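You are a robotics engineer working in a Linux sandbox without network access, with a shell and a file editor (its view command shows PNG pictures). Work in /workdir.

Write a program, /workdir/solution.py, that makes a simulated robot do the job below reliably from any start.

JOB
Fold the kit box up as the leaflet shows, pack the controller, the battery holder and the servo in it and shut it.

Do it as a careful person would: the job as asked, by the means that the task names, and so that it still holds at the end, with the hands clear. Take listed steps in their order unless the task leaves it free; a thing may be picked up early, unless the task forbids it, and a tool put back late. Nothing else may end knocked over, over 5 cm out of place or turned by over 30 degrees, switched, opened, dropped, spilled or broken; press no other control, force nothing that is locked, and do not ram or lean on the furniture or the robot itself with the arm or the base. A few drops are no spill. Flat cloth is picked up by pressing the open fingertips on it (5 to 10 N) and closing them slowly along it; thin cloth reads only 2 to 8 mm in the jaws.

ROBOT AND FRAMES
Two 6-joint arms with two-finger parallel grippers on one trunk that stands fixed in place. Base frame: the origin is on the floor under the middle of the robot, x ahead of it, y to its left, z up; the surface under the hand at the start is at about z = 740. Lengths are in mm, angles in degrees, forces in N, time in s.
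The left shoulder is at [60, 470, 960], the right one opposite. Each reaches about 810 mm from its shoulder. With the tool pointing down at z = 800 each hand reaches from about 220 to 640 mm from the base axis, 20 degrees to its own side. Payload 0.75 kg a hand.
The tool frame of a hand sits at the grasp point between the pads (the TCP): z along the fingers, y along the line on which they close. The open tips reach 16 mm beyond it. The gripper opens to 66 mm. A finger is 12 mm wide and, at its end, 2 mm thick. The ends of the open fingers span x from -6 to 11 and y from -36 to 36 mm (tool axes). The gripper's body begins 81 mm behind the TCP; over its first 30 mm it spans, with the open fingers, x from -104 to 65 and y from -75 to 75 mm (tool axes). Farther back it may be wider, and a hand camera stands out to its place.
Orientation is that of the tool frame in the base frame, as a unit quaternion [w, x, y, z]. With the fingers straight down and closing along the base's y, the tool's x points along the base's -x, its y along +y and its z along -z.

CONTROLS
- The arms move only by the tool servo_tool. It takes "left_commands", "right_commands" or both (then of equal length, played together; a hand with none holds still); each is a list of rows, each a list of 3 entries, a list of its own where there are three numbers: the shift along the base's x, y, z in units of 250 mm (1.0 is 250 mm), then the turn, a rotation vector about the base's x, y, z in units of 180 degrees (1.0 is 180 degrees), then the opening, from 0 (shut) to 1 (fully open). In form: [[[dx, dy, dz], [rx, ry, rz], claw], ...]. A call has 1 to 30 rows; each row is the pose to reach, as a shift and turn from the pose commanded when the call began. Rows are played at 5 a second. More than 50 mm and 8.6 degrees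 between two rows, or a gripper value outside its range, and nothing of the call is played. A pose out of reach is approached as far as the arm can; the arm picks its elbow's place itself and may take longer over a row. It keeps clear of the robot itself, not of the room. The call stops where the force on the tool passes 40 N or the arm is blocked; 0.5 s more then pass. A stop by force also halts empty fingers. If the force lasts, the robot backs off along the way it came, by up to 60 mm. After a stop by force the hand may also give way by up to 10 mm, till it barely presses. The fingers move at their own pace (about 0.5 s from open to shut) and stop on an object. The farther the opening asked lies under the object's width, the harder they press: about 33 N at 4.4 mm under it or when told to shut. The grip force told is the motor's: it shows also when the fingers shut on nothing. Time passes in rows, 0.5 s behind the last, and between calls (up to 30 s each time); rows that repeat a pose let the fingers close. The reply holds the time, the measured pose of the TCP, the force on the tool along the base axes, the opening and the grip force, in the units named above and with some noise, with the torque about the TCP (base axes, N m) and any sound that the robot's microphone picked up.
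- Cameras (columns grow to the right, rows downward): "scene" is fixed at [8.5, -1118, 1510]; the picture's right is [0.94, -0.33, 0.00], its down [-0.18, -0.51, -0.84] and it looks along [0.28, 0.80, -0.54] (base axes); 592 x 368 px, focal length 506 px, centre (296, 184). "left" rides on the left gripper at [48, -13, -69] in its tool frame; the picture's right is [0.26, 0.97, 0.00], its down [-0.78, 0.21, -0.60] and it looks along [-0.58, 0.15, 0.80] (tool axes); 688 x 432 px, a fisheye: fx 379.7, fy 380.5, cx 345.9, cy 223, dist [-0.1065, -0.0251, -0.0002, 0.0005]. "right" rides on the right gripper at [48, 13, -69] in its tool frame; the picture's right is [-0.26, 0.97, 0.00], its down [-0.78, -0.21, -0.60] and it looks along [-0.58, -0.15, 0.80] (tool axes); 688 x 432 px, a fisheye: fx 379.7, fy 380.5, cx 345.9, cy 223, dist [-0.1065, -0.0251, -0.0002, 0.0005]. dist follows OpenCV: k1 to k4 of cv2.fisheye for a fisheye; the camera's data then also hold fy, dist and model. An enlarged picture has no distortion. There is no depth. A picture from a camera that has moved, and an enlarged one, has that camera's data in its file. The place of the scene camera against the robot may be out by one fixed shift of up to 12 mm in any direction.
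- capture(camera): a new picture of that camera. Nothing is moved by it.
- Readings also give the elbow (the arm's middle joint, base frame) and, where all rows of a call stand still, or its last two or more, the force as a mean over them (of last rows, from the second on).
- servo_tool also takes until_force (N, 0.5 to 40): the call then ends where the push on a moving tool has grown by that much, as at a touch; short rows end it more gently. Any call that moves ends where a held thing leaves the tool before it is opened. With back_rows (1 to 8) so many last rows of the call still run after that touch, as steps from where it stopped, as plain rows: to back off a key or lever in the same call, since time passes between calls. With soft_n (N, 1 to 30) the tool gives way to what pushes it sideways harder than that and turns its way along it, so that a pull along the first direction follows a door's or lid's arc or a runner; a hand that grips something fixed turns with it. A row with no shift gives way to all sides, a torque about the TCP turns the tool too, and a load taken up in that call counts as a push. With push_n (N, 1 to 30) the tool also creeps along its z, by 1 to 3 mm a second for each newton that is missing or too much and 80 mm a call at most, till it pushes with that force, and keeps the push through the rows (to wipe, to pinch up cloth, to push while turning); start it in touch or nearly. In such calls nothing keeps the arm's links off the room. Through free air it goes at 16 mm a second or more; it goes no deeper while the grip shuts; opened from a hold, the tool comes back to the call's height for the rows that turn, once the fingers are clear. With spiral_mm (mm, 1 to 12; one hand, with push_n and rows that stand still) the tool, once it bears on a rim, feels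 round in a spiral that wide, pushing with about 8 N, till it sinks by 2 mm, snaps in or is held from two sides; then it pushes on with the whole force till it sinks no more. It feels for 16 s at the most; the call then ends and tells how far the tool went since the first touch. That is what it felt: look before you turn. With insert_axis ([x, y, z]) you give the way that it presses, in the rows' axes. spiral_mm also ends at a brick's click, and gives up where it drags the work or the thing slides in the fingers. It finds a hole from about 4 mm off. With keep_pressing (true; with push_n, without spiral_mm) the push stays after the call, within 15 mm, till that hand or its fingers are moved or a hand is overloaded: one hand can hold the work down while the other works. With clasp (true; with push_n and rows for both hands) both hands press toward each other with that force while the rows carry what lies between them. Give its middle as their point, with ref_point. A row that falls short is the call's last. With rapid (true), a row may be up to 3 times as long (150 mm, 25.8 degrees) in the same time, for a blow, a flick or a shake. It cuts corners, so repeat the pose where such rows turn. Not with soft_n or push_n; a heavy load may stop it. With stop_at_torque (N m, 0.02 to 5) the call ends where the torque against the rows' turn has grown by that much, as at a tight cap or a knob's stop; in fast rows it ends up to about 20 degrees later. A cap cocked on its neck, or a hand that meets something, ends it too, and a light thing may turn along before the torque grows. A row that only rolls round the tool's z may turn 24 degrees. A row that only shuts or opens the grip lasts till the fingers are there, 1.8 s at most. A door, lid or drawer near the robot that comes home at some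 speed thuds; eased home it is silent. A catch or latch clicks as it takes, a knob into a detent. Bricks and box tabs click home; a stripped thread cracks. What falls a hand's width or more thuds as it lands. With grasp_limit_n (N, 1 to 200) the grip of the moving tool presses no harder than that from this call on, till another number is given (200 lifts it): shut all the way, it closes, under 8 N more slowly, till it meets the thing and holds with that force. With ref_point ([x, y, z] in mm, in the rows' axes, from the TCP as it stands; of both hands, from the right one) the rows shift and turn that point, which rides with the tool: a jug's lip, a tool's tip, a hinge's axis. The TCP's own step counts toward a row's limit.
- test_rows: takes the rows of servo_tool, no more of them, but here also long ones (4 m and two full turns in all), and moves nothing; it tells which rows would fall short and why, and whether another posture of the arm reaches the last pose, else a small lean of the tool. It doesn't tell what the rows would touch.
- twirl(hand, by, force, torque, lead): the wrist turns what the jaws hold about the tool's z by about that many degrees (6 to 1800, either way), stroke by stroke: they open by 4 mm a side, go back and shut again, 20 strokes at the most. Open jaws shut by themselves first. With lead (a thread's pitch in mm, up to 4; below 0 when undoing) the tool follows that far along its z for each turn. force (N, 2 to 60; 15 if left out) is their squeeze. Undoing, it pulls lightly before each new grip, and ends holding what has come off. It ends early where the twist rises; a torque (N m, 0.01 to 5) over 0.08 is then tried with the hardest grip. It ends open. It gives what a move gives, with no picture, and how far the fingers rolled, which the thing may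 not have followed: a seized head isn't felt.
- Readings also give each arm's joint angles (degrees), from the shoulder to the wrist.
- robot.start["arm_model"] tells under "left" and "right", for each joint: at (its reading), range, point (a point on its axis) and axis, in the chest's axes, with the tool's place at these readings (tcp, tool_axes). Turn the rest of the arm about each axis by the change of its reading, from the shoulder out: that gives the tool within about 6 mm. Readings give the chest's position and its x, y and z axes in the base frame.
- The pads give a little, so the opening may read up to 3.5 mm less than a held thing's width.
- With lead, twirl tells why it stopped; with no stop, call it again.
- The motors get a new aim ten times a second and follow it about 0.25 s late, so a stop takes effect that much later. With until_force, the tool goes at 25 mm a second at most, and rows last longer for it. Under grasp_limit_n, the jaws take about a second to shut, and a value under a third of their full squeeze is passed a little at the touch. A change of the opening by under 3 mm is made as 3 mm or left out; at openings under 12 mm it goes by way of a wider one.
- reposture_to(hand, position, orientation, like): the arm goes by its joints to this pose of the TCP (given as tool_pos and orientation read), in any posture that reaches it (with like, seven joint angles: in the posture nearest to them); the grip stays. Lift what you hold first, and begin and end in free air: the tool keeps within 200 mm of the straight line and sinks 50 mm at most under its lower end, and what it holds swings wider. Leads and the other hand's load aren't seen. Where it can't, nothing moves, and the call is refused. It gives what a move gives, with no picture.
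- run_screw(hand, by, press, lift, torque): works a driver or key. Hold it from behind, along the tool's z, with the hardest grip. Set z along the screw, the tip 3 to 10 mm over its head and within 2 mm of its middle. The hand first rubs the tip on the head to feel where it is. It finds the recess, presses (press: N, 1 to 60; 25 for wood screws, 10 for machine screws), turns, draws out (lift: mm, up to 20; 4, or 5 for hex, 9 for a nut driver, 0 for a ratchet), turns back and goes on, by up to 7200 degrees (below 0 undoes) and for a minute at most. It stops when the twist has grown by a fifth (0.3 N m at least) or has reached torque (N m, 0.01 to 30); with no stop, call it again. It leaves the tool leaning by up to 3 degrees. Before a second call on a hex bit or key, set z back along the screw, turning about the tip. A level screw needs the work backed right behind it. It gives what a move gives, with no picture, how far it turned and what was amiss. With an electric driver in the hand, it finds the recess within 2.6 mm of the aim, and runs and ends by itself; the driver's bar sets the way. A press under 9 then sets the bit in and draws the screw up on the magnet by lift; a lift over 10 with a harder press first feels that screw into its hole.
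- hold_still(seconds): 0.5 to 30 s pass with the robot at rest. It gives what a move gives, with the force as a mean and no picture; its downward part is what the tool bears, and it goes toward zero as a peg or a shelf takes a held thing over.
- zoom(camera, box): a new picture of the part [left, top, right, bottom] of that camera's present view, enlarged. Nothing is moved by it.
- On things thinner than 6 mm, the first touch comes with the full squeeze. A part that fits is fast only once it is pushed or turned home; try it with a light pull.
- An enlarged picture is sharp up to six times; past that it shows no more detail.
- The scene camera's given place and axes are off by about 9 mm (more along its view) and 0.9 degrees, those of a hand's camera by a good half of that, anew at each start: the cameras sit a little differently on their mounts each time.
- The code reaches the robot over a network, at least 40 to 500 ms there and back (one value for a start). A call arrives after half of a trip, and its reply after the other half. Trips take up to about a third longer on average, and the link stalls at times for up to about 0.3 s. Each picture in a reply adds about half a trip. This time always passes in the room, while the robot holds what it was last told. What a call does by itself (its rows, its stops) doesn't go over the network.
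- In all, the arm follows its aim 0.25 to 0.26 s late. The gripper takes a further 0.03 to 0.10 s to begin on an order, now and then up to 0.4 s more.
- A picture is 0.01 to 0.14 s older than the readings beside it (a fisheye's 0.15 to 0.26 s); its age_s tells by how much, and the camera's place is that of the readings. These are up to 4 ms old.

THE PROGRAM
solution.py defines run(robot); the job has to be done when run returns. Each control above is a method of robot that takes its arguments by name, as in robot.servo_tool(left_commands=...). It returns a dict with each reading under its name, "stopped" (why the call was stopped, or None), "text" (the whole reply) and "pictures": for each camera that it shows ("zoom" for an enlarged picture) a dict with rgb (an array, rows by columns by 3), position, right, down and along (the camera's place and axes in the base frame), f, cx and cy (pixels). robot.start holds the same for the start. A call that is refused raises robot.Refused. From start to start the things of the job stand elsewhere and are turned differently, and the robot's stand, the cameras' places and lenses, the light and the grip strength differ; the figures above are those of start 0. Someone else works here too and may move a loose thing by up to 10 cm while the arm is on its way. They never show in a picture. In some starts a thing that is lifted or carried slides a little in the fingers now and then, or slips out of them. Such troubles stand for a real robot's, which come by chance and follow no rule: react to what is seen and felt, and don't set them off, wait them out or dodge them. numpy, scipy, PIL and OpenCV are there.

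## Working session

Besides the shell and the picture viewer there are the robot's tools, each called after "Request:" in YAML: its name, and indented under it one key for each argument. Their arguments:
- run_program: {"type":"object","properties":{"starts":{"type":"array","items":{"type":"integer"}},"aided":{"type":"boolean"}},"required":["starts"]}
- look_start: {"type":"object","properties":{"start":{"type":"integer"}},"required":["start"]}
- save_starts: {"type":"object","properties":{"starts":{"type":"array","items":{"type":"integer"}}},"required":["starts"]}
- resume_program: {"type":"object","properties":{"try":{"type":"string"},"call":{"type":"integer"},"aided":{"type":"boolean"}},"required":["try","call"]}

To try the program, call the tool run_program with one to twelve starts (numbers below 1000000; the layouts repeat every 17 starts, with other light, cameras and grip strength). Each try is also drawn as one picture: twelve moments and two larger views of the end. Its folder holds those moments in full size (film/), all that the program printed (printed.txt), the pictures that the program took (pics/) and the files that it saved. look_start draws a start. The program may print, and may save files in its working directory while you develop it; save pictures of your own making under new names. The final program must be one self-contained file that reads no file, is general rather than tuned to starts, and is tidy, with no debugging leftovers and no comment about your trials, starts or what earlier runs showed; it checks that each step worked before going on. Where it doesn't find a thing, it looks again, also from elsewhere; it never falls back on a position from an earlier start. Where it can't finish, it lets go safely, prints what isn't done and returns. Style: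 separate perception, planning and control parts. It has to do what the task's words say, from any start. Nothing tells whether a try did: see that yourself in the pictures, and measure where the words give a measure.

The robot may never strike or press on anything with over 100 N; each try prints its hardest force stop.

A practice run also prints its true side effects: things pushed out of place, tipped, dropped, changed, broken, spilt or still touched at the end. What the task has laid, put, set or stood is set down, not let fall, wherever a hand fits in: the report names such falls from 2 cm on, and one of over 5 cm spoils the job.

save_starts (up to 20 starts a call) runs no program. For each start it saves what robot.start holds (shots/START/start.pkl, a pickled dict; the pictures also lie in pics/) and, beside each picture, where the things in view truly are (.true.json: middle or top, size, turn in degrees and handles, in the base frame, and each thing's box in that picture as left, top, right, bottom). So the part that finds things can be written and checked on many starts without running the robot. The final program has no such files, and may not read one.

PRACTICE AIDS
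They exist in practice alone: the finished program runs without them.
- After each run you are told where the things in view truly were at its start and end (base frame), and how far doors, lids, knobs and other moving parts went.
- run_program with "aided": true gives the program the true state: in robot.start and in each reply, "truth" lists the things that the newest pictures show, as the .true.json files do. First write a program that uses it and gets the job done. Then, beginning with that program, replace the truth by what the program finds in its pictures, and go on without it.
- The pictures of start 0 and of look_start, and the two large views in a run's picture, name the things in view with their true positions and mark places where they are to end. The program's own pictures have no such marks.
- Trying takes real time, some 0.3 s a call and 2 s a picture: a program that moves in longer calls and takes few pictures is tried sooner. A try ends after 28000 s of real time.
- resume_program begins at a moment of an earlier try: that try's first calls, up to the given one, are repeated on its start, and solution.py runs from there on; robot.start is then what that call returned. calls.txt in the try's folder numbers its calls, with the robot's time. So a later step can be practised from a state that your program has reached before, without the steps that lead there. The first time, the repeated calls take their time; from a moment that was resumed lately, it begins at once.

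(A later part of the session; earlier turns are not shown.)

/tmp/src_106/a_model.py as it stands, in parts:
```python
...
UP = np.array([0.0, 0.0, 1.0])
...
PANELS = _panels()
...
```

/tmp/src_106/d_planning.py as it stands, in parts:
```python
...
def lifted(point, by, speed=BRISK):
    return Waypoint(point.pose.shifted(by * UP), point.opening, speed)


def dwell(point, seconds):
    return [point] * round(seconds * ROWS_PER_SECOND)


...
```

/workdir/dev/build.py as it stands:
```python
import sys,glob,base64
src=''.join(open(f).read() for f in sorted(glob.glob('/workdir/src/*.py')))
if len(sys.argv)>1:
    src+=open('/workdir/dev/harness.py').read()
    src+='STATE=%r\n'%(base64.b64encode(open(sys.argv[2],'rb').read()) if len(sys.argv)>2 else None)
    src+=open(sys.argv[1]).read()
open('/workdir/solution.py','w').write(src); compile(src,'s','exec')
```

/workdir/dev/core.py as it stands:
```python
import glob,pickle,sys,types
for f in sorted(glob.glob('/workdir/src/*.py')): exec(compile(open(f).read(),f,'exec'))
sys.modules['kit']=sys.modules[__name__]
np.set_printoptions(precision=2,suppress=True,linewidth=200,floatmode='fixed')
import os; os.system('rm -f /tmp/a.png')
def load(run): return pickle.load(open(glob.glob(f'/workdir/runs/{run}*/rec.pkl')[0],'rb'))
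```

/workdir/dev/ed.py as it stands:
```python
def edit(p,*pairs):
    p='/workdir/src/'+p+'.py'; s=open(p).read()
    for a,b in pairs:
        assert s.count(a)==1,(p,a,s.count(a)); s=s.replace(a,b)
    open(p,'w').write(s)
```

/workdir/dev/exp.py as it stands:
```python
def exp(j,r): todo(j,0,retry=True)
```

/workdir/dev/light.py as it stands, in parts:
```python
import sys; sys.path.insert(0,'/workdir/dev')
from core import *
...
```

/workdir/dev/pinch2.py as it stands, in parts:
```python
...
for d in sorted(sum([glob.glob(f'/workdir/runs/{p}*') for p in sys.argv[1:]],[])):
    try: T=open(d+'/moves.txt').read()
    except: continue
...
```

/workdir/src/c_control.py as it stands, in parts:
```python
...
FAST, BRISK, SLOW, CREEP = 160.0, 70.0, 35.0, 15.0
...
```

View /tmp/a.png

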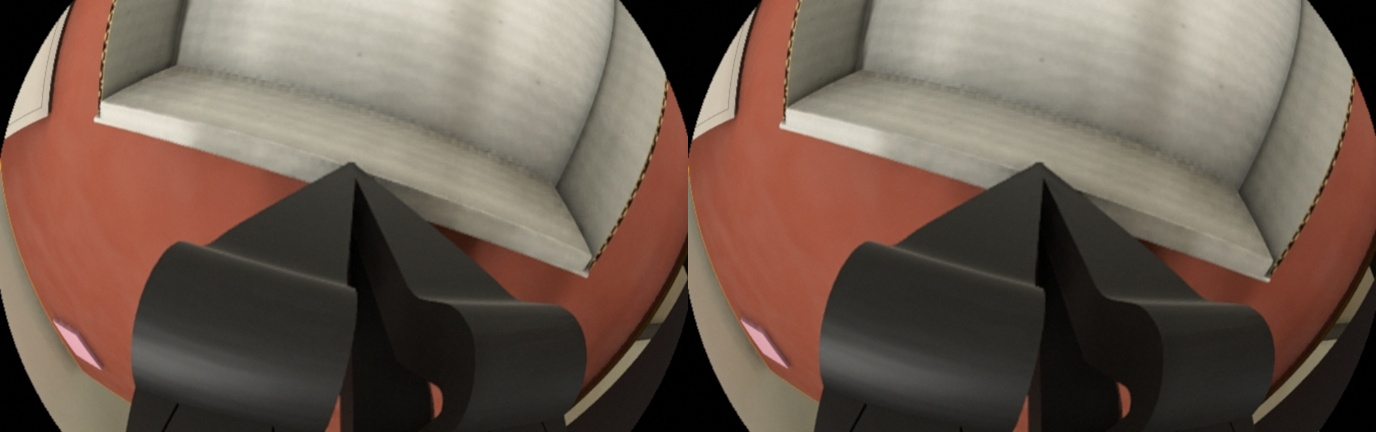

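```bash
cd /workdir && python3 - <<'EOF'
import sys; sys.path.insert(0,'dev')
from ed import edit
edit('d_planning',('''R, 0, SLOW, push=-11 * UP)
    return [lifted(down, 22), lifted(down, 2, SLOW)] + dwell(down, 0.8)''','''R, 0, SLOW, push=-14 * UP)
    return [lifted(down, 22), lifted(down, 2, SLOW)] + dwell(down, 1.2)'''))
EOF
head -30 dev/ev.py; awk 'length>132{print FILENAME": "FNR": "$0}' src/*.py
```

```text
# ev.py out.pkl RUN...: redo all looks from their recorded priors
from core import *
from multiprocessing import Pool
def tname(n): return 'kit box '+{'front':'front wall','top':'wall top','inner':'inner wall','back':'back wall','flap':'lid flap'}.get(n,n.replace('far','left').replace('near','right').replace('wing','lid wing'))
def one(run):
    rec=load(run); out={}
    for L in rec['looks']:
        n=L['n']; _,c,p,truth=[x for x in rec['pics'] if x[0]==n][0]
        cal=rec['cal']; T=Tracker(cal); T.x,T.P=L['x'].copy(),L['P'].copy()
        for name,part in T.parts.items(): cal[name].errors=T.x[part].copy()
        t={x['name']:x for x in truth}; b=t.get('kit box')
        if b and abs(b['tilt']-T.x[3])>8: continue
        unsure=[h for h in HINGES if T.doubt(h)>4]
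        ok=T.update(Picture(c,p)); s=T.sighting
        out[run,n]=dict(c=c,ok=ok,count=s.count,support=s.support,dp=T.place-np.r_[b['centre'][:2],wrap(b['yaw']+180)] if b else None,
            ang={h:(T.angles[h]-t[tname(h)]['now'] if T.doubt(h)<=4 else None) for h in unsure if tname(h) in t})
    return out
cv2.setNumThreads(1)
res={}
for o in Pool(2).map(one,sys.argv[2:]): res.update(o)
pickle.dump(res,open(sys.argv[1],'wb'))
S=np.array([r['support'] for r in res.values()]); A=[a for r in res.values() for a in r['ang'].values()]; E=np.abs([a for a in A if a is not None])
print(len(S),'looks; fails',sum(not r['ok'] for r in res.values()),'support pct',np.percentile(S,[2,10,25,50]),'angles seen',len(E),'of',len(A),'err pct',np.percentile(E,[50,90,97,100]))
src/b_tracking.py: 61:         crease, away = (np.array([getattr(panel, field) for panel in PANELS.values()])[self.panel] for field in ("crease", "outward"))
```

```bash
cd /workdir && python3 - <<'EOF'
import sys; sys.path.insert(0,'dev')
from ed import edit
edit('b_tracking',('''        crease, away = (np.array([getattr(panel, field) for panel in PANELS.values()])[self.panel] for field in ("crease", "outward"))
''','''        crease = np.array([panel.crease for panel in PANELS.values()])[self.panel]
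        away = np.array([panel.outward for panel in PANELS.values()])[self.panel]
'''))
EOF
cd dev && cat > /tmp/q.py <<'EOF'
import sys; sys.path.insert(0,'/workdir/dev')
from core import *
import re,glob
for d in sorted(glob.glob('/workdir/runs/106_*'))+['/workdir/runs/101_start403','/workdir/runs/101_start410']:
    T=open(d+'/moves.txt').read().split('## 10 ')[1].split('## 11')[0].strip().split('\n')
    l=[x for x in T if not x.startswith('STATE')][-2]; n=int(l.split()[0])
    rec=load(d.split('/')[-1]); m=[m for m in rec['moves'] if m['n']==n][0]; p,R,g=m['s']['left'][-1]
    print(d[-3:],R[:,0].round(2),R[:,2].round(2),re.sub(' +',' ',l)[:60])
EOF
python3 /tmp/q.py
```

```text
412 [-0.07 -1.00  0.00] [ 0.17 -0.01 -0.98]  110 t277 l [-1 83 52] e [-1. 1.5 -2.5] F [ 4 -6 20] w0.0 24
413 [-0.10 -1.00  0.00] [ 0.17 -0.02 -0.98]  136 t326 l [ 0 82 53] e [ 0.1 1.5 -1.2] F [ 9 -9 22] w0.0 1
414 [-0.06 -1.00  0.00] [ 0.17 -0.01 -0.98]  101 t255 l [-2 82 49] e [-2.3 1.2 -5.1] F [-9 13 16] w0.0 2
415 [-0.03 -1.00  0.00] [ 0.17 -0.01 -0.98]  112 t269 l [ 0 82 52] e [-0.4 1. -1.7] F [-3 5 18] w0.0 26N
416 [-0.07 -1.00  0.00] [ 0.17 -0.01 -0.98]  118 t277 l [-3 83 48] e [-2.7 2. -6.5] F [-2 1 15] w0.0 26N
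417 [-0.12 -0.99  0.00] [ 0.17 -0.02 -0.98]  95 t263 l [-2 80 54] e [-2.3 -1.5 0.1] F [ 5 -6 20] w0.0 18
418 [-0.11 -0.99  0.00] [ 0.17 -0.02 -0.98]  106 t268 l [-1 80 53] e [-1.1 -0.9 -0.9] F [ 8 -9 20] w0.0 
419 [-0.08 -1.00  0.00] [ 0.17 -0.01 -0.98]  117 t293 l [-2 82 53] e [-1.8 1.1 -1.7] F [ 3 -4 18] w0.0 2
420 [-0.11 -0.99  0.00] [ 0.17 -0.02 -0.98]  127 t300 l [-3 84 48] e [-2.8 3.4 -5.8] F [-4 5 16] w0.0 19
421 [-0.10 -1.00  0.00] [ 0.17 -0.02 -0.98]  120 t324 l [-1 80 54] e [-0.6 -0.7 -0.4] F [ 8 -11 20] w0.0
422 [-0.10 -1.00  0.00] [ 0.17 -0.02 -0.98]  105 t282 l [-1 81 54] e [-1. -0.4 0.1] F [ 7 -8 21] w0.0 16
423 [-0.14 -0.99  0.00] [ 0.17 -0.02 -0.98]  227 t598 l [-1 81 54] e [-1.4 -0.1 -0.1] F [-8 8 19] w0.0 1
403 [-0.10 -0.99  0.00] [ 0.17 -0.02 -0.98]  120 t279 l [-2 82 50] e [-2.2 1.5 -4.5] F [-3 4 16] w0.0 26
410 [-0.10 -0.99  0.00] [ 0.17 -0.02 -0.98]  102 t261 l [-2 81 51] e [-2.3 0.4 -3.4] F [ 11 -13 20] w0.0
```

```bash
cd /workdir && cp -r src /tmp/src_113 && python3 dev/build.py dev/exp.py
```

```text
(no output)
```

Request:
run_program:
  starts: [423,426,427,428,429,430,431,432,433,434,435,436]
  aided: true

```text
start 423: the program ran to its end; ended at 544 s after 216 calls; force stops 0; side effects: none; picture: runs/113_start423/film.png
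truly, at the start (base frame, mm): kit box middle [326.0, -215.0, 741.0], turned -152.0 degrees; controller middle [482.0, 69.0, 750.0], turned -122.0 degrees; kit box inside top [327.0, -217.0, 743.0], turned -152.0 degrees; battery holder middle [319.0, 242.0, 750.0], turned -173.0 degrees; servo middle [372.0, 62.0, 750.0], turned -17.0 degrees; kit box left front ear middle [376.0, -61.0, 741.0], turned to -0.0 degrees (shut 90.0, open 0.0); kit box inner wall middle [246.0, -66.0, 741.0], turned to -0.0 degrees (shut 90.0, open 0.0); kit box left side middle [429.0, -160.0, 741.0], turned to 0.0 degrees (shut 90.0, open 0.0); kit box wall top middle [259.0, -91.0, 741.0], turned to -0.0 degrees (shut 90.0, open 0.0); kit box back wall middle [379.0, -314.0, 741.0], turned to -0.0 degrees (shut 90.0, open 0.0); kit box front wall middle [273.0, -116.0, 741.0], turned to -0.0 degrees (shut 90.0, open 0.0); kit box left back ear middle [482.0, -259.0, 741.0], turned to 0.0 degrees (shut 90.0, open 0.0); kit box right side middle [223.0, -271.0, 741.0], turned to 0.0 degrees (shut 90.0, open 0.0); kit box right back ear middle [275.0, -369.0, 741.0], turned to 0.0 degrees (shut 90.0, open 0.0); kit box right front ear middle [170.0, -171.0, 741.0], turned to -0.0 degrees (shut 90.0, open 0.0); kit box lid middle [429.0, -409.0, 741.0], turned to 0.0 degrees (shut 90.0, open 0.0)
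truly, at the end (base frame, mm): kit box wall top middle [384.0, 53.0, 793.0], turned to 88.4 degrees (shut 90.0, open 0.0); kit box lid flap middle [383.0, 45.0, 772.0], turned to 87.6 degrees (shut 90.0, open 0.0); kit box front wall middle [385.0, 56.0, 767.0], turned to 89.4 degrees (shut 90.0, open 0.0); kit box lid middle [373.0, -37.0, 793.0], turned to 92.1 degrees (shut 90.0, open 0.0); kit box right lid wing middle [288.0, -23.0, 773.0], turned to 91.3 degrees (shut 90.0, open 0.0); kit box right side middle [283.0, -19.0, 767.0], turned to 89.8 degrees (shut 90.0, open 0.0); kit box left side middle [464.0, -41.0, 767.0], turned to 91.4 degrees (shut 90.0, open 0.0); kit box back wall middle [363.0, -117.0, 767.0], turned to 87.5 degrees (shut 90.0, open 0.0); leaflet middle [685.0, -209.0, 873.0], turned -79.0 degrees
truly, parts that move: kit box left front ear turns from 90 (shut) to 0 (open) degrees: -0 at the start, -70.9 to 147 on the way, 89.6 at the end; kit box inner wall turns from 90 (shut) to 0 (open) degrees: -0 at the start, -0 to 103.3 on the way, 90.8 at the end; kit box left side turns from 90 (shut) to 0 (open) degrees: 0 at the start, 0 to 158.6 on the way, 91.4 at the end; kit box wall top turns from 90 (shut) to 0 (open) degrees: -0 at the start, -0 to 97.5 on the way, 88.4 at the end; kit box back wall turns from 90 (shut) to 0 (open) degrees: -0 at the start, -0.7 to 87.5 on the way, 87.5 at the end; kit box front wall turns from 90 (shut) to 0 (open) degrees: -0 at the start, -0.1 to 90.3 on the way, 89.4 at the end; kit box left back ear turns from 90 (shut) to 0 (open) degrees: 0 at the start, -65.5 to 155.8 on the way, 90.7 at the end; kit box right side turns from 90 (shut) to 0 (open) degrees: 0 at the start, -0.1 to 151.1 on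 the way, 89.8 at the end
Could not pack the battery holder: the left hand has shut on 0 mm, not on 38 mm.
Could not pack the battery holder: it is not where it was.

start 426: the program ran to its end; ended at 542 s after 205 calls; force stops 0; side effects: none; picture: runs/113_start426/film.png
truly, at the start (base frame, mm): kit box middle [337.0, -179.0, 741.0], turned 155.0 degrees; controller middle [532.0, 182.0, 750.0], turned 60.0 degrees; kit box inside top [336.0, -181.0, 743.0], turned 155.0 degrees; battery holder middle [333.0, 274.0, 750.0], turned -169.0 degrees; servo middle [388.0, 103.0, 750.0], turned 131.0 degrees; kit box right side middle [231.0, -129.0, 741.0], turned to 0.0 degrees (shut 90.0, open 0.0); kit box front wall middle [385.0, -78.0, 741.0], turned to -0.0 degrees (shut 90.0, open 0.0); kit box back wall middle [289.0, -281.0, 741.0], turned to -0.0 degrees (shut 90.0, open 0.0); kit box right front ear middle [279.0, -27.0, 741.0], turned to -0.0 degrees (shut 90.0, open 0.0); kit box inner wall middle [409.0, -26.0, 741.0], turned to -0.0 degrees (shut 90.0, open 0.0); kit box wall top middle [397.0, -51.0, 741.0], turned to -0.0 degrees (shut 90.0, open 0.0); kit box right back ear middle [183.0, -230.0, 741.0], turned to 0.0 degrees (shut 90.0, open 0.0); kit box left side middle [443.0, -229.0, 741.0], turned to 0.0 degrees (shut 90.0, open 0.0); kit box left front ear middle [490.0, -127.0, 741.0], turned to -0.0 degrees (shut 90.0, open 0.0); kit box left back ear middle [395.0, -330.0, 741.0], turned to 0.0 degrees (shut 90.0, open 0.0); kit box lid middle [243.0, -377.0, 741.0], turned to -0.0 degrees (shut 90.0, open 0.0)
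truly, at the end (base frame, mm): kit box wall top middle [391.0, 52.0, 793.0], turned to 88.5 degrees (shut 90.0, open 0.0); kit box lid flap middle [390.0, 44.0, 771.0], turned to 87.1 degrees (shut 90.0, open 0.0); kit box inner wall middle [391.0, 48.0, 768.0], turned to 90.7 degrees (shut 90.0, open 0.0); kit box front wall middle [392.0, 55.0, 767.0], turned to 89.4 degrees (shut 90.0, open 0.0); kit box lid middle [380.0, -38.0, 792.0], turned to 92.6 degrees (shut 90.0, open 0.0); kit box right lid wing middle [295.0, -24.0, 772.0], turned to 92.6 degrees (shut 90.0, open 0.0); kit box right side middle [291.0, -20.0, 767.0], turned to 91.0 degrees (shut 90.0, open 0.0); kit box left side middle [471.0, -42.0, 767.0], turned to 91.3 degrees (shut 90.0, open 0.0); kit box back wall middle [370.0, -118.0, 767.0], turned to 87.6 degrees (shut 90.0, open 0.0); leaflet middle [680.0, -261.0, 873.0], turned -90.0 degrees
truly, parts that move: kit box right side turns from 90 (shut) to 0 (open) degrees: 0 at the start, -0.1 to 155.1 on the way, 91 at the end; kit box front wall turns from 90 (shut) to 0 (open) degrees: -0 at the start, -0 to 90.5 on the way, 89.4 at the end; kit box back wall turns from 90 (shut) to 0 (open) degrees: -0 at the start, -0.3 to 87.6 on the way, 87.6 at the end; kit box right front ear turns from 90 (shut) to 0 (open) degrees: -0 at the start, -59.8 to 147.3 on the way, 89.6 at the end; kit box inner wall turns from 90 (shut) to 0 (open) degrees: -0 at the start, -0 to 103.9 on the way, 90.7 at the end; kit box wall top turns from 90 (shut) to 0 (open) degrees: -0 at the start, -0 to 97.2 on the way, 88.5 at the end; kit box right back ear turns from 90 (shut) to 0 (open) degrees: 0 at the start, -59.8 to 153.1 on the way, 89.1 at the end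; kit box left side turns from 90 (shut) to 0 (open) degrees: 0 at the start, -0.2 to 158.6 on the way, 91.3 at the end
Could not pack the controller: the left hand has shut on 0 mm, not on 50 mm.

start 427: the program ran to its end; ended at 532 s after 201 calls; force stops 0; side effects: none; picture: runs/113_start427/film.png
truly, at the start (base frame, mm): kit box middle [347.0, 2.0, 741.0], turned 149.0 degrees; controller middle [461.0, 247.0, 750.0], turned -81.0 degrees; kit box inside top [346.0, 1.0, 743.0], turned 149.0 degrees; battery holder middle [335.0, 374.0, 750.0], turned 77.0 degrees; servo middle [294.0, 249.0, 750.0], turned -82.0 degrees; kit box right side middle [247.0, 63.0, 741.0], turned to 0.0 degrees (shut 90.0, open 0.0); kit box right front ear middle [306.0, 159.0, 741.0], turned to -0.0 degrees (shut 90.0, open 0.0); kit box right back ear middle [189.0, -32.0, 741.0], turned to 0.0 degrees (shut 90.0, open 0.0); kit box front wall middle [405.0, 98.0, 741.0], turned to -0.0 degrees (shut 90.0, open 0.0); kit box back wall middle [288.0, -94.0, 741.0], turned to -0.0 degrees (shut 90.0, open 0.0); kit box wall top middle [420.0, 123.0, 741.0], turned to -0.0 degrees (shut 90.0, open 0.0); kit box inner wall middle [435.0, 147.0, 741.0], turned to -0.0 degrees (shut 90.0, open 0.0); kit box left side middle [447.0, -59.0, 741.0], turned to 0.0 degrees (shut 90.0, open 0.0); kit box left front ear middle [505.0, 37.0, 741.0], turned to -0.0 degrees (shut 90.0, open 0.0); kit box left back ear middle [388.0, -154.0, 741.0], turned to 0.0 degrees (shut 90.0, open 0.0); kit box right lid wing middle [139.0, -132.0, 741.0], turned to 0.0 degrees (shut 90.0, open 0.0)
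truly, at the end (base frame, mm): kit box wall top middle [394.0, 53.0, 793.0], turned to 89.6 degrees (shut 90.0, open 0.0); kit box lid flap middle [393.0, 45.0, 769.0], turned to 86.4 degrees (shut 90.0, open 0.0); kit box inner wall middle [393.0, 49.0, 767.0], turned to 89.6 degrees (shut 90.0, open 0.0); kit box front wall middle [394.0, 57.0, 767.0], turned to 89.4 degrees (shut 90.0, open 0.0); kit box lid middle [383.0, -37.0, 791.0], turned to 93.3 degrees (shut 90.0, open 0.0); kit box right lid wing middle [298.0, -23.0, 771.0], turned to 92.7 degrees (shut 90.0, open 0.0); kit box right side middle [293.0, -19.0, 767.0], turned to 89.9 degrees (shut 90.0, open 0.0); kit box left lid wing middle [469.0, -44.0, 771.0], turned to 92.8 degrees (shut 90.0, open 0.0); kit box left side middle [474.0, -41.0, 767.0], turned to 91.1 degrees (shut 90.0, open 0.0); kit box back wall middle [373.0, -117.0, 767.0], turned to 87.6 degrees (shut 90.0, open 0.0); leaflet middle [685.0, -46.0, 873.0], turned -86.0 degrees
truly, parts that move: kit box right side turns from 90 (shut) to 0 (open) degrees: 0 at the start, -0.1 to 152.3 on the way, 89.9 at the end; kit box right front ear turns from 90 (shut) to 0 (open) degrees: -0 at the start, -50 to 144.8 on the way, 89.6 at the end; kit box right back ear turns from 90 (shut) to 0 (open) degrees: 0 at the start, -50 to 154.8 on the way, 90.3 at the end; kit box front wall turns from 90 (shut) to 0 (open) degrees: -0 at the start, -0.1 to 90.5 on the way, 89.4 at the end; kit box back wall turns from 90 (shut) to 0 (open) degrees: -0 at the start, -0.3 to 87.6 on the way, 87.6 at the end; kit box wall top turns from 90 (shut) to 0 (open) degrees: -0 at the start, -0 to 97.6 on the way, 89.6 at the end; kit box inner wall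 turns from 90 (shut) to 0 (open) degrees: -0 at the start, -0 to 101 on the way, 89.6 at the end; kit box left side turns from 90 (shut) to 0 (open) degrees: 0 at the start, -0.1 to 158.7 on the way, 91.1 at the end
Could not raise one side: it lies flat again.
Could not pack the servo: the left hand has shut on 0 mm, not on 40 mm.

start 428: the program ran to its end; ended at 511 s after 208 calls; force stops 0; side effects: none; picture: runs/113_start428/film.png
truly, at the start (base frame, mm): kit box middle [393.0, -185.0, 741.0], turned 153.0 degrees; controller middle [292.0, 254.0, 750.0], turned -154.0 degrees; kit box inside top [392.0, -186.0, 743.0], turned 153.0 degrees; battery holder middle [555.0, 142.0, 750.0], turned 69.0 degrees; servo middle [345.0, 71.0, 750.0], turned 154.0 degrees; kit box right side middle [288.0, -132.0, 741.0], turned to 0.0 degrees (shut 90.0, open 0.0); kit box right front ear middle [338.0, -32.0, 741.0], turned to -0.0 degrees (shut 90.0, open 0.0); kit box front wall middle [443.0, -84.0, 741.0], turned to -0.0 degrees (shut 90.0, open 0.0); kit box wall top middle [456.0, -58.0, 741.0], turned to -0.0 degrees (shut 90.0, open 0.0); kit box inner wall middle [468.0, -33.0, 741.0], turned to -0.0 degrees (shut 90.0, open 0.0); kit box right back ear middle [238.0, -232.0, 741.0], turned to 0.0 degrees (shut 90.0, open 0.0); kit box back wall middle [342.0, -285.0, 741.0], turned to -0.0 degrees (shut 90.0, open 0.0); kit box left side middle [497.0, -237.0, 741.0], turned to 0.0 degrees (shut 90.0, open 0.0); kit box left front ear middle [547.0, -136.0, 741.0], turned to -0.0 degrees (shut 90.0, open 0.0); kit box left back ear middle [447.0, -337.0, 741.0], turned to 0.0 degrees (shut 90.0, open 0.0); kit box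 right lid wing middle [197.0, -336.0, 741.0], turned to 0.0 degrees (shut 90.0, open 0.0)
truly, at the end (base frame, mm): kit box wall top middle [388.0, 46.0, 792.0], turned to 90.9 degrees (shut 90.0, open 0.0); kit box lid flap middle [387.0, 38.0, 774.0], turned to 87.9 degrees (shut 90.0, open 0.0); kit box inner wall middle [388.0, 42.0, 767.0], turned to 88.3 degrees (shut 90.0, open 0.0); kit box front wall middle [389.0, 49.0, 767.0], turned to 89.4 degrees (shut 90.0, open 0.0); kit box lid middle [375.0, -43.0, 794.0], turned to 91.6 degrees (shut 90.0, open 0.0); kit box right lid wing middle [290.0, -27.0, 774.0], turned to 92.9 degrees (shut 90.0, open 0.0); kit box right side middle [285.0, -23.0, 767.0], turned to 89.7 degrees (shut 90.0, open 0.0); kit box left side middle [466.0, -50.0, 767.0], turned to 91.3 degrees (shut 90.0, open 0.0); kit box back wall middle [363.0, -123.0, 767.0], turned to 87.5 degrees (shut 90.0, open 0.0); leaflet middle [718.0, -147.0, 873.0], turned -101.0 degrees
truly, parts that move: kit box right side turns from 90 (shut) to 0 (open) degrees: 0 at the start, -0.2 to 148.3 on the way, 89.7 at the end; kit box right front ear turns from 90 (shut) to 0 (open) degrees: -0 at the start, -34.5 to 148.8 on the way, 89.6 at the end; kit box front wall turns from 90 (shut) to 0 (open) degrees: -0 at the start, -0.1 to 90.5 on the way, 89.4 at the end; kit box wall top turns from 90 (shut) to 0 (open) degrees: -0 at the start, -0 to 97.7 on the way, 90.9 at the end; kit box inner wall turns from 90 (shut) to 0 (open) degrees: -0 at the start, -0 to 101.1 on the way, 88.3 at the end; kit box right back ear turns from 90 (shut) to 0 (open) degrees: 0 at the start, -34.4 to 155.6 on the way, 90.4 at the end; kit box back wall turns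 from 90 (shut) to 0 (open) degrees: -0 at the start, -0.6 to 87.5 on the way, 87.5 at the end; kit box left side turns from 90 (shut) to 0 (open) degrees: 0 at the start, 0 to 158.9 on the way, 91.3 at the end
Could not pack the battery holder: stopped in row 12 (left hand): the held thing left the tool; the commanded pose is now the measured one.

start 429: the program ran to its end; ended at 561 s after 223 calls; force stops 0; side effects: none; picture: runs/113_start429/film.png
truly, at the start (base frame, mm): kit box middle [364.0, -172.0, 741.0], turned -146.0 degrees; controller middle [549.0, 128.0, 750.0], turned 94.0 degrees; kit box inside top [365.0, -173.0, 743.0], turned -146.0 degrees; battery holder middle [304.0, 232.0, 750.0], turned -88.0 degrees; servo middle [428.0, 54.0, 750.0], turned -2.0 degrees; kit box back wall middle [427.0, -265.0, 741.0], turned to -0.0 degrees (shut 90.0, open 0.0); kit box right side middle [267.0, -237.0, 741.0], turned to 0.0 degrees (shut 90.0, open 0.0); kit box right back ear middle [329.0, -330.0, 741.0], turned to 0.0 degrees (shut 90.0, open 0.0); kit box front wall middle [301.0, -79.0, 741.0], turned to -0.0 degrees (shut 90.0, open 0.0); kit box left side middle [461.0, -106.0, 741.0], turned to 0.0 degrees (shut 90.0, open 0.0); kit box right front ear middle [204.0, -144.0, 741.0], turned to -0.0 degrees (shut 90.0, open 0.0); kit box left back ear middle [523.0, -199.0, 741.0], turned to 0.0 degrees (shut 90.0, open 0.0); kit box wall top middle [285.0, -55.0, 741.0], turned to -0.0 degrees (shut 90.0, open 0.0); kit box lid middle [487.0, -353.0, 741.0], turned to 0.0 degrees (shut 90.0, open 0.0); kit box inner wall middle [269.0, -31.0, 741.0], turned to -0.0 degrees (shut 90.0, open 0.0); kit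 box left front ear middle [398.0, -13.0, 741.0], turned to -0.0 degrees (shut 90.0, open 0.0)
truly, at the end (base frame, mm): kit box wall top middle [390.0, 50.0, 793.0], turned to 88.3 degrees (shut 90.0, open 0.0); kit box lid flap middle [389.0, 42.0, 773.0], turned to 87.7 degrees (shut 90.0, open 0.0); kit box front wall middle [391.0, 54.0, 767.0], turned to 89.4 degrees (shut 90.0, open 0.0); kit box lid middle [378.0, -40.0, 793.0], turned to 92.0 degrees (shut 90.0, open 0.0); kit box right lid wing middle [293.0, -25.0, 773.0], turned to 91.0 degrees (shut 90.0, open 0.0); kit box right side middle [288.0, -20.0, 767.0], turned to 89.8 degrees (shut 90.0, open 0.0); kit box left side middle [469.0, -45.0, 767.0], turned to 91.2 degrees (shut 90.0, open 0.0); kit box back wall middle [367.0, -119.0, 767.0], turned to 87.5 degrees (shut 90.0, open 0.0); leaflet middle [759.0, -207.0, 873.0], turned -88.0 degrees
truly, parts that move: kit box back wall turns from 90 (shut) to 0 (open) degrees: -0 at the start, -0.6 to 87.5 on the way, 87.5 at the end; kit box right side turns from 90 (shut) to 0 (open) degrees: 0 at the start, 0 to 151.9 on the way, 89.8 at the end; kit box right back ear turns from 90 (shut) to 0 (open) degrees: 0 at the start, -48.4 to 151.5 on the way, 88.2 at the end; kit box front wall turns from 90 (shut) to 0 (open) degrees: -0 at the start, -0.1 to 90.5 on the way, 89.4 at the end; kit box left side turns from 90 (shut) to 0 (open) degrees: 0 at the start, 0 to 158.4 on the way, 91.2 at the end; kit box right front ear turns from 90 (shut) to 0 (open) degrees: -0 at the start, -48.4 to 148.3 on the way, 89.6 at the end; kit box left back ear turns from 90 (shut) to 0 (open) degrees: 0 at the start, -65.5 to 157.7 on the way, 91.8 at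 the end; kit box wall top turns from 90 (shut) to 0 (open) degrees: -0 at the start, -0.1 to 97.2 on the way, 88.3 at the end
Could not raise the other side: it lies flat again.
Could not roll in the front wall: it lies flat again.

start 430: the program ran to its end; ended at 575 s after 221 calls; force stops 0; side effects: none; picture: runs/113_start430/film.png
truly, at the start (base frame, mm): kit box middle [400.0, -238.0, 741.0], turned 151.0 degrees; controller middle [506.0, -9.0, 750.0], turned -158.0 degrees; kit box inside top [400.0, -239.0, 743.0], turned 151.0 degrees; battery holder middle [338.0, 175.0, 750.0], turned -144.0 degrees; servo middle [453.0, 95.0, 750.0], turned -125.0 degrees; kit box right side middle [298.0, -181.0, 741.0], turned to 0.0 degrees (shut 90.0, open 0.0); kit box back wall middle [346.0, -336.0, 741.0], turned to -0.0 degrees (shut 90.0, open 0.0); kit box front wall middle [454.0, -139.0, 741.0], turned to -0.0 degrees (shut 90.0, open 0.0); kit box left side middle [503.0, -294.0, 741.0], turned to 0.0 degrees (shut 90.0, open 0.0); kit box wall top middle [468.0, -114.0, 741.0], turned to -0.0 degrees (shut 90.0, open 0.0); kit box right back ear middle [244.0, -280.0, 741.0], turned to 0.0 degrees (shut 90.0, open 0.0); kit box right front ear middle [352.0, -83.0, 741.0], turned to -0.0 degrees (shut 90.0, open 0.0); kit box left back ear middle [449.0, -392.0, 741.0], turned to 0.0 degrees (shut 90.0, open 0.0); kit box left front ear middle [557.0, -195.0, 741.0], turned to -0.0 degrees (shut 90.0, open 0.0); kit box inner wall middle [482.0, -89.0, 741.0], turned to -0.0 degrees (shut 90.0, open 0.0); kit box lid middle [295.0, -430.0, 741.0], turned to 0.0 degrees (shut 90.0, open 0.0)
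truly, at the end (base frame, mm): kit box wall top middle [391.0, 55.0, 793.0], turned to 89.9 degrees (shut 90.0, open 0.0); kit box lid flap middle [390.0, 47.0, 770.0], turned to 86.9 degrees (shut 90.0, open 0.0); kit box inner wall middle [391.0, 51.0, 767.0], turned to 89.3 degrees (shut 90.0, open 0.0); kit box front wall middle [392.0, 58.0, 767.0], turned to 89.4 degrees (shut 90.0, open 0.0); kit box lid middle [379.0, -35.0, 792.0], turned to 92.8 degrees (shut 90.0, open 0.0); kit box right lid wing middle [294.0, -20.0, 772.0], turned to 92.6 degrees (shut 90.0, open 0.0); kit box right side middle [289.0, -15.0, 767.0], turned to 89.9 degrees (shut 90.0, open 0.0); kit box left side middle [470.0, -40.0, 767.0], turned to 91.0 degrees (shut 90.0, open 0.0); kit box back wall middle [368.0, -114.0, 767.0], turned to 87.6 degrees (shut 90.0, open 0.0); leaflet middle [750.0, -339.0, 873.0], turned -96.0 degrees
truly, parts that move: kit box right side turns from 90 (shut) to 0 (open) degrees: 0 at the start, 0 to 151.6 on the way, 89.9 at the end; kit box back wall turns from 90 (shut) to 0 (open) degrees: -0 at the start, -0.5 to 87.6 on the way, 87.6 at the end; kit box front wall turns from 90 (shut) to 0 (open) degrees: -0 at the start, -0.1 to 90.5 on the way, 89.4 at the end; kit box left side turns from 90 (shut) to 0 (open) degrees: 0 at the start, 0 to 158.5 on the way, 91 at the end; kit box wall top turns from 90 (shut) to 0 (open) degrees: -0 at the start, -0 to 97.3 on the way, 89.9 at the end; kit box right back ear turns from 90 (shut) to 0 (open) degrees: 0 at the start, -47.4 to 154.7 on the way, 90 at the end; kit box right front ear turns from 90 (shut) to 0 (open) degrees: -0 at the start, -47.5 to 146.3 on the way, 89.6 at the end; kit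 box left back ear turns from 90 (shut) to 0 (open) degrees: 0 at the start, -65.4 to 155.5 on the way, 90.5 at the end
Could not raise the other side: it lies flat again.

start 431: the program ran to its end; ended at 566 s after 209 calls; force stops 0; side effects: none; picture: runs/113_start431/film.png
truly, at the start (base frame, mm): kit box middle [341.0, -151.0, 741.0], turned 161.0 degrees; controller middle [565.0, 149.0, 750.0], turned 47.0 degrees; kit box inside top [340.0, -153.0, 743.0], turned 161.0 degrees; battery holder middle [375.0, 138.0, 750.0], turned 76.0 degrees; servo middle [282.0, 304.0, 750.0], turned 141.0 degrees; kit box inner wall middle [396.0, 9.0, 741.0], turned to -0.0 degrees (shut 90.0, open 0.0); kit box right side middle [230.0, -113.0, 741.0], turned to 0.0 degrees (shut 90.0, open 0.0); kit box wall top middle [387.0, -18.0, 741.0], turned to -0.0 degrees (shut 90.0, open 0.0); kit box right front ear middle [267.0, -7.0, 741.0], turned to -0.0 degrees (shut 90.0, open 0.0); kit box right back ear middle [193.0, -219.0, 741.0], turned to 0.0 degrees (shut 90.0, open 0.0); kit box front wall middle [377.0, -45.0, 741.0], turned to -0.0 degrees (shut 90.0, open 0.0); kit box back wall middle [304.0, -257.0, 741.0], turned to -0.0 degrees (shut 90.0, open 0.0); kit box left side middle [451.0, -190.0, 741.0], turned to 0.0 degrees (shut 90.0, open 0.0); kit box left front ear middle [488.0, -83.0, 741.0], turned to -0.0 degrees (shut 90.0, open 0.0); kit box left back ear middle [415.0, -295.0, 741.0], turned to 0.0 degrees (shut 90.0, open 0.0); kit box right lid wing middle [167.0, -327.0, 741.0], turned to 0.0 degrees (shut 90.0, open 0.0)
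truly, at the end (base frame, mm): kit box wall top middle [389.0, 69.0, 793.0], turned to 89.8 degrees (shut 90.0, open 0.0); kit box lid flap middle [388.0, 61.0, 775.0], turned to 88.2 degrees (shut 90.0, open 0.0); kit box lid middle [378.0, -21.0, 794.0], turned to 91.3 degrees (shut 90.0, open 0.0); kit box front wall middle [389.0, 73.0, 767.0], turned to 89.5 degrees (shut 90.0, open 0.0); kit box right lid wing middle [293.0, -7.0, 774.0], turned to 92.6 degrees (shut 90.0, open 0.0); kit box right side middle [289.0, -3.0, 767.0], turned to 91.3 degrees (shut 90.0, open 0.0); kit box left side middle [469.0, -24.0, 767.0], turned to 91.3 degrees (shut 90.0, open 0.0); kit box back wall middle [369.0, -101.0, 767.0], turned to 87.5 degrees (shut 90.0, open 0.0); leaflet middle [653.0, -173.0, 873.0], turned -87.0 degrees
truly, parts that move: kit box inner wall turns from 90 (shut) to 0 (open) degrees: -0 at the start, -0 to 101.8 on the way, 89.4 at the end; kit box right side turns from 90 (shut) to 0 (open) degrees: 0 at the start, -0.1 to 153.8 on the way, 91.3 at the end; kit box wall top turns from 90 (shut) to 0 (open) degrees: -0 at the start, -0 to 97.8 on the way, 89.8 at the end; kit box right front ear turns from 90 (shut) to 0 (open) degrees: -0 at the start, -55.4 to 150.2 on the way, 89.6 at the end; kit box right back ear turns from 90 (shut) to 0 (open) degrees: 0 at the start, -55.4 to 155.2 on the way, 90.5 at the end; kit box front wall turns from 90 (shut) to 0 (open) degrees: -0 at the start, -0.1 to 90.4 on the way, 89.5 at the end; kit box back wall turns from 90 (shut) to 0 (open) degrees: -0 at the start, -0.7 to 87.5 on the way, 87.5 at the end; kit box left side turns from 90 (shut) to 0 (open) degrees: 0 at the start, 0 to 158.2 on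 the way, 91.3 at the end
Could not pack the controller: stopped in row 8 (left hand): the held thing left the tool; the commanded pose is now the measured one.

start 432: the program ran to its end; ended at 468 s after 211 calls; force stops 1, the hardest at 40 N; side effects: none; picture: runs/113_start432/film.png
truly, at the start (base frame, mm): kit box middle [351.0, -104.0, 741.0], turned 157.0 degrees; controller middle [344.0, 179.0, 750.0], turned 138.0 degrees; kit box inside top [351.0, -106.0, 743.0], turned 157.0 degrees; battery holder middle [517.0, 268.0, 750.0], turned -95.0 degrees; servo middle [356.0, 290.0, 750.0], turned -73.0 degrees; kit box inner wall middle [419.0, 52.0, 741.0], turned to -0.0 degrees (shut 90.0, open 0.0); kit box right front ear middle [289.0, 46.0, 741.0], turned to -0.0 degrees (shut 90.0, open 0.0); kit box wall top middle [407.0, 26.0, 741.0], turned to -0.0 degrees (shut 90.0, open 0.0); kit box back wall middle [307.0, -207.0, 741.0], turned to -0.0 degrees (shut 90.0, open 0.0); kit box right side middle [244.0, -58.0, 741.0], turned to 0.0 degrees (shut 90.0, open 0.0); kit box front wall middle [396.0, -1.0, 741.0], turned to -0.0 degrees (shut 90.0, open 0.0); kit box left side middle [459.0, -151.0, 741.0], turned to 0.0 degrees (shut 90.0, open 0.0); kit box right back ear middle [200.0, -160.0, 741.0], turned to 0.0 degrees (shut 90.0, open 0.0); kit box left back ear middle [414.0, -253.0, 741.0], turned to 0.0 degrees (shut 90.0, open 0.0); kit box left front ear middle [503.0, -47.0, 741.0], turned to -0.0 degrees (shut 90.0, open 0.0); kit box lid middle [264.0, -305.0, 741.0], turned to 0.0 degrees (shut 90.0, open 0.0)
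truly, at the end (base frame, mm): kit box wall top middle [393.0, 51.0, 793.0], turned to 88.5 degrees (shut 90.0, open 0.0); kit box lid flap middle [392.0, 43.0, 775.0], turned to 88.3 degrees (shut 90.0, open 0.0); kit box front wall middle [393.0, 54.0, 767.0], turned to 89.4 degrees (shut 90.0, open 0.0); kit box lid middle [382.0, -39.0, 794.0], turned to 91.2 degrees (shut 90.0, open 0.0); kit box right lid wing middle [297.0, -25.0, 775.0], turned to 92.2 degrees (shut 90.0, open 0.0); kit box right side middle [292.0, -21.0, 767.0], turned to 89.3 degrees (shut 90.0, open 0.0); kit box left side middle [473.0, -43.0, 767.0], turned to 91.3 degrees (shut 90.0, open 0.0); kit box back wall middle [372.0, -119.0, 767.0], turned to 87.4 degrees (shut 90.0, open 0.0); leaflet middle [641.0, -37.0, 873.0], turned -81.0 degrees
truly, parts that move: kit box inner wall turns from 90 (shut) to 0 (open) degrees: -0 at the start, -0 to 100.4 on the way, 90.7 at the end; kit box right front ear turns from 90 (shut) to 0 (open) degrees: -0 at the start, -38.1 to 146.4 on the way, 89.6 at the end; kit box wall top turns from 90 (shut) to 0 (open) degrees: -0 at the start, -0 to 98.4 on the way, 88.5 at the end; kit box back wall turns from 90 (shut) to 0 (open) degrees: -0 at the start, -0.5 to 87.4 on the way, 87.4 at the end; kit box right side turns from 90 (shut) to 0 (open) degrees: 0 at the start, -0.2 to 149.2 on the way, 89.3 at the end; kit box front wall turns from 90 (shut) to 0 (open) degrees: -0 at the start, -0.1 to 90.5 on the way, 89.4 at the end; kit box left side turns from 90 (shut) to 0 (open) degrees: 0 at the start, 0 to 158.6 on the way, 91.3 at the end; kit box right back ear turns from 90 (shut) to 0 (open) degrees: 0 at the start, -38.1 to 155.9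 on the way, 90.4 at the end
Could not pack the battery holder: the left hand has shut on 0 mm, not on 38 mm.
Could not pack the battery holder: it is not where it was.

start 433: the program ran to its end; ended at 561 s after 209 calls; force stops 1, the hardest at 40 N; side effects: none; picture: runs/113_start433/film.png
truly, at the start (base frame, mm): kit box middle [362.0, -173.0, 741.0], turned 147.0 degrees; controller middle [447.0, 92.0, 750.0], turned 21.0 degrees; kit box inside top [361.0, -174.0, 743.0], turned 147.0 degrees; battery holder middle [294.0, 80.0, 750.0], turned -84.0 degrees; servo middle [460.0, 180.0, 750.0], turned -112.0 degrees; kit box right side middle [263.0, -110.0, 741.0], turned to 0.0 degrees (shut 90.0, open 0.0); kit box front wall middle [422.0, -78.0, 741.0], turned to -0.0 degrees (shut 90.0, open 0.0); kit box back wall middle [301.0, -267.0, 741.0], turned to -0.0 degrees (shut 90.0, open 0.0); kit box right front ear middle [324.0, -15.0, 741.0], turned to -0.0 degrees (shut 90.0, open 0.0); kit box right back ear middle [203.0, -204.0, 741.0], turned to 0.0 degrees (shut 90.0, open 0.0); kit box wall top middle [438.0, -54.0, 741.0], turned to -0.0 degrees (shut 90.0, open 0.0); kit box left side middle [460.0, -236.0, 741.0], turned to 0.0 degrees (shut 90.0, open 0.0); kit box inner wall middle [453.0, -30.0, 741.0], turned to -0.0 degrees (shut 90.0, open 0.0); kit box left front ear middle [521.0, -141.0, 741.0], turned to -0.0 degrees (shut 90.0, open 0.0); kit box left back ear middle [400.0, -330.0, 741.0], turned to 0.0 degrees (shut 90.0, open 0.0); kit box lid middle [243.0, -358.0, 741.0], turned to 0.0 degrees (shut 90.0, open 0.0)
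truly, at the end (base frame, mm): kit box wall top middle [388.0, 48.0, 793.0], turned to 90.2 degrees (shut 90.0, open 0.0); kit box lid flap middle [386.0, 40.0, 772.0], turned to 87.3 degrees (shut 90.0, open 0.0); kit box front wall middle [388.0, 51.0, 767.0], turned to 89.4 degrees (shut 90.0, open 0.0); kit box lid middle [374.0, -41.0, 793.0], turned to 92.4 degrees (shut 90.0, open 0.0); kit box right lid wing middle [289.0, -25.0, 773.0], turned to 92.4 degrees (shut 90.0, open 0.0); kit box right side middle [284.0, -20.0, 767.0], turned to 90.2 degrees (shut 90.0, open 0.0); kit box left side middle [464.0, -49.0, 767.0], turned to 91.3 degrees (shut 90.0, open 0.0); kit box back wall middle [361.0, -121.0, 767.0], turned to 87.5 degrees (shut 90.0, open 0.0); leaflet middle [647.0, -317.0, 873.0], turned -92.0 degrees
truly, parts that move: kit box right side turns from 90 (shut) to 0 (open) degrees: 0 at the start, 0 to 152.1 on the way, 90.2 at the end; kit box front wall turns from 90 (shut) to 0 (open) degrees: -0 at the start, -0.1 to 90.4 on the way, 89.4 at the end; kit box back wall turns from 90 (shut) to 0 (open) degrees: -0 at the start, -0.7 to 87.5 on the way, 87.5 at the end; kit box right front ear turns from 90 (shut) to 0 (open) degrees: -0 at the start, -49.3 to 150.2 on the way, 89.6 at the end; kit box right back ear turns from 90 (shut) to 0 (open) degrees: 0 at the start, -49.2 to 154.1 on the way, 89.9 at the end; kit box wall top turns from 90 (shut) to 0 (open) degrees: -0 at the start, -0 to 97 on the way, 90.2 at the end; kit box left side turns from 90 (shut) to 0 (open) degrees: 0 at the start, -0.2 to 157.6 on the way, 91.3 at the end; kit box inner wall turns from 90 (shut) to 0 (open) degrees: -0 at the start, -0 to 100.5 on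 the way, 89 at the end

start 434: the program ran to its end; ended at 447 s after 185 calls; force stops 0; side effects: none; picture: runs/113_start434/film.png
truly, at the start (base frame, mm): kit box middle [403.0, -67.0, 741.0], turned 149.0 degrees; controller middle [574.0, 138.0, 750.0], turned -57.0 degrees; kit box inside top [402.0, -69.0, 743.0], turned 149.0 degrees; battery holder middle [306.0, 254.0, 750.0], turned 123.0 degrees; servo middle [540.0, 282.0, 750.0], turned 123.0 degrees; kit box right side middle [302.0, -7.0, 741.0], turned to 0.0 degrees (shut 90.0, open 0.0); kit box back wall middle [345.0, -164.0, 741.0], turned to -0.0 degrees (shut 90.0, open 0.0); kit box right back ear middle [245.0, -103.0, 741.0], turned to 0.0 degrees (shut 90.0, open 0.0); kit box front wall middle [460.0, 29.0, 741.0], turned to -0.0 degrees (shut 90.0, open 0.0); kit box right front ear middle [360.0, 89.0, 741.0], turned to -0.0 degrees (shut 90.0, open 0.0); kit box wall top middle [475.0, 54.0, 741.0], turned to -0.0 degrees (shut 90.0, open 0.0); kit box left side middle [503.0, -127.0, 741.0], turned to 0.0 degrees (shut 90.0, open 0.0); kit box inner wall middle [490.0, 78.0, 741.0], turned to -0.0 degrees (shut 90.0, open 0.0); kit box left back ear middle [446.0, -223.0, 741.0], turned to 0.0 degrees (shut 90.0, open 0.0); kit box left front ear middle [561.0, -31.0, 741.0], turned to -0.0 degrees (shut 90.0, open 0.0); kit box lid middle [290.0, -255.0, 741.0], turned to -0.0 degrees (shut 90.0, open 0.0)
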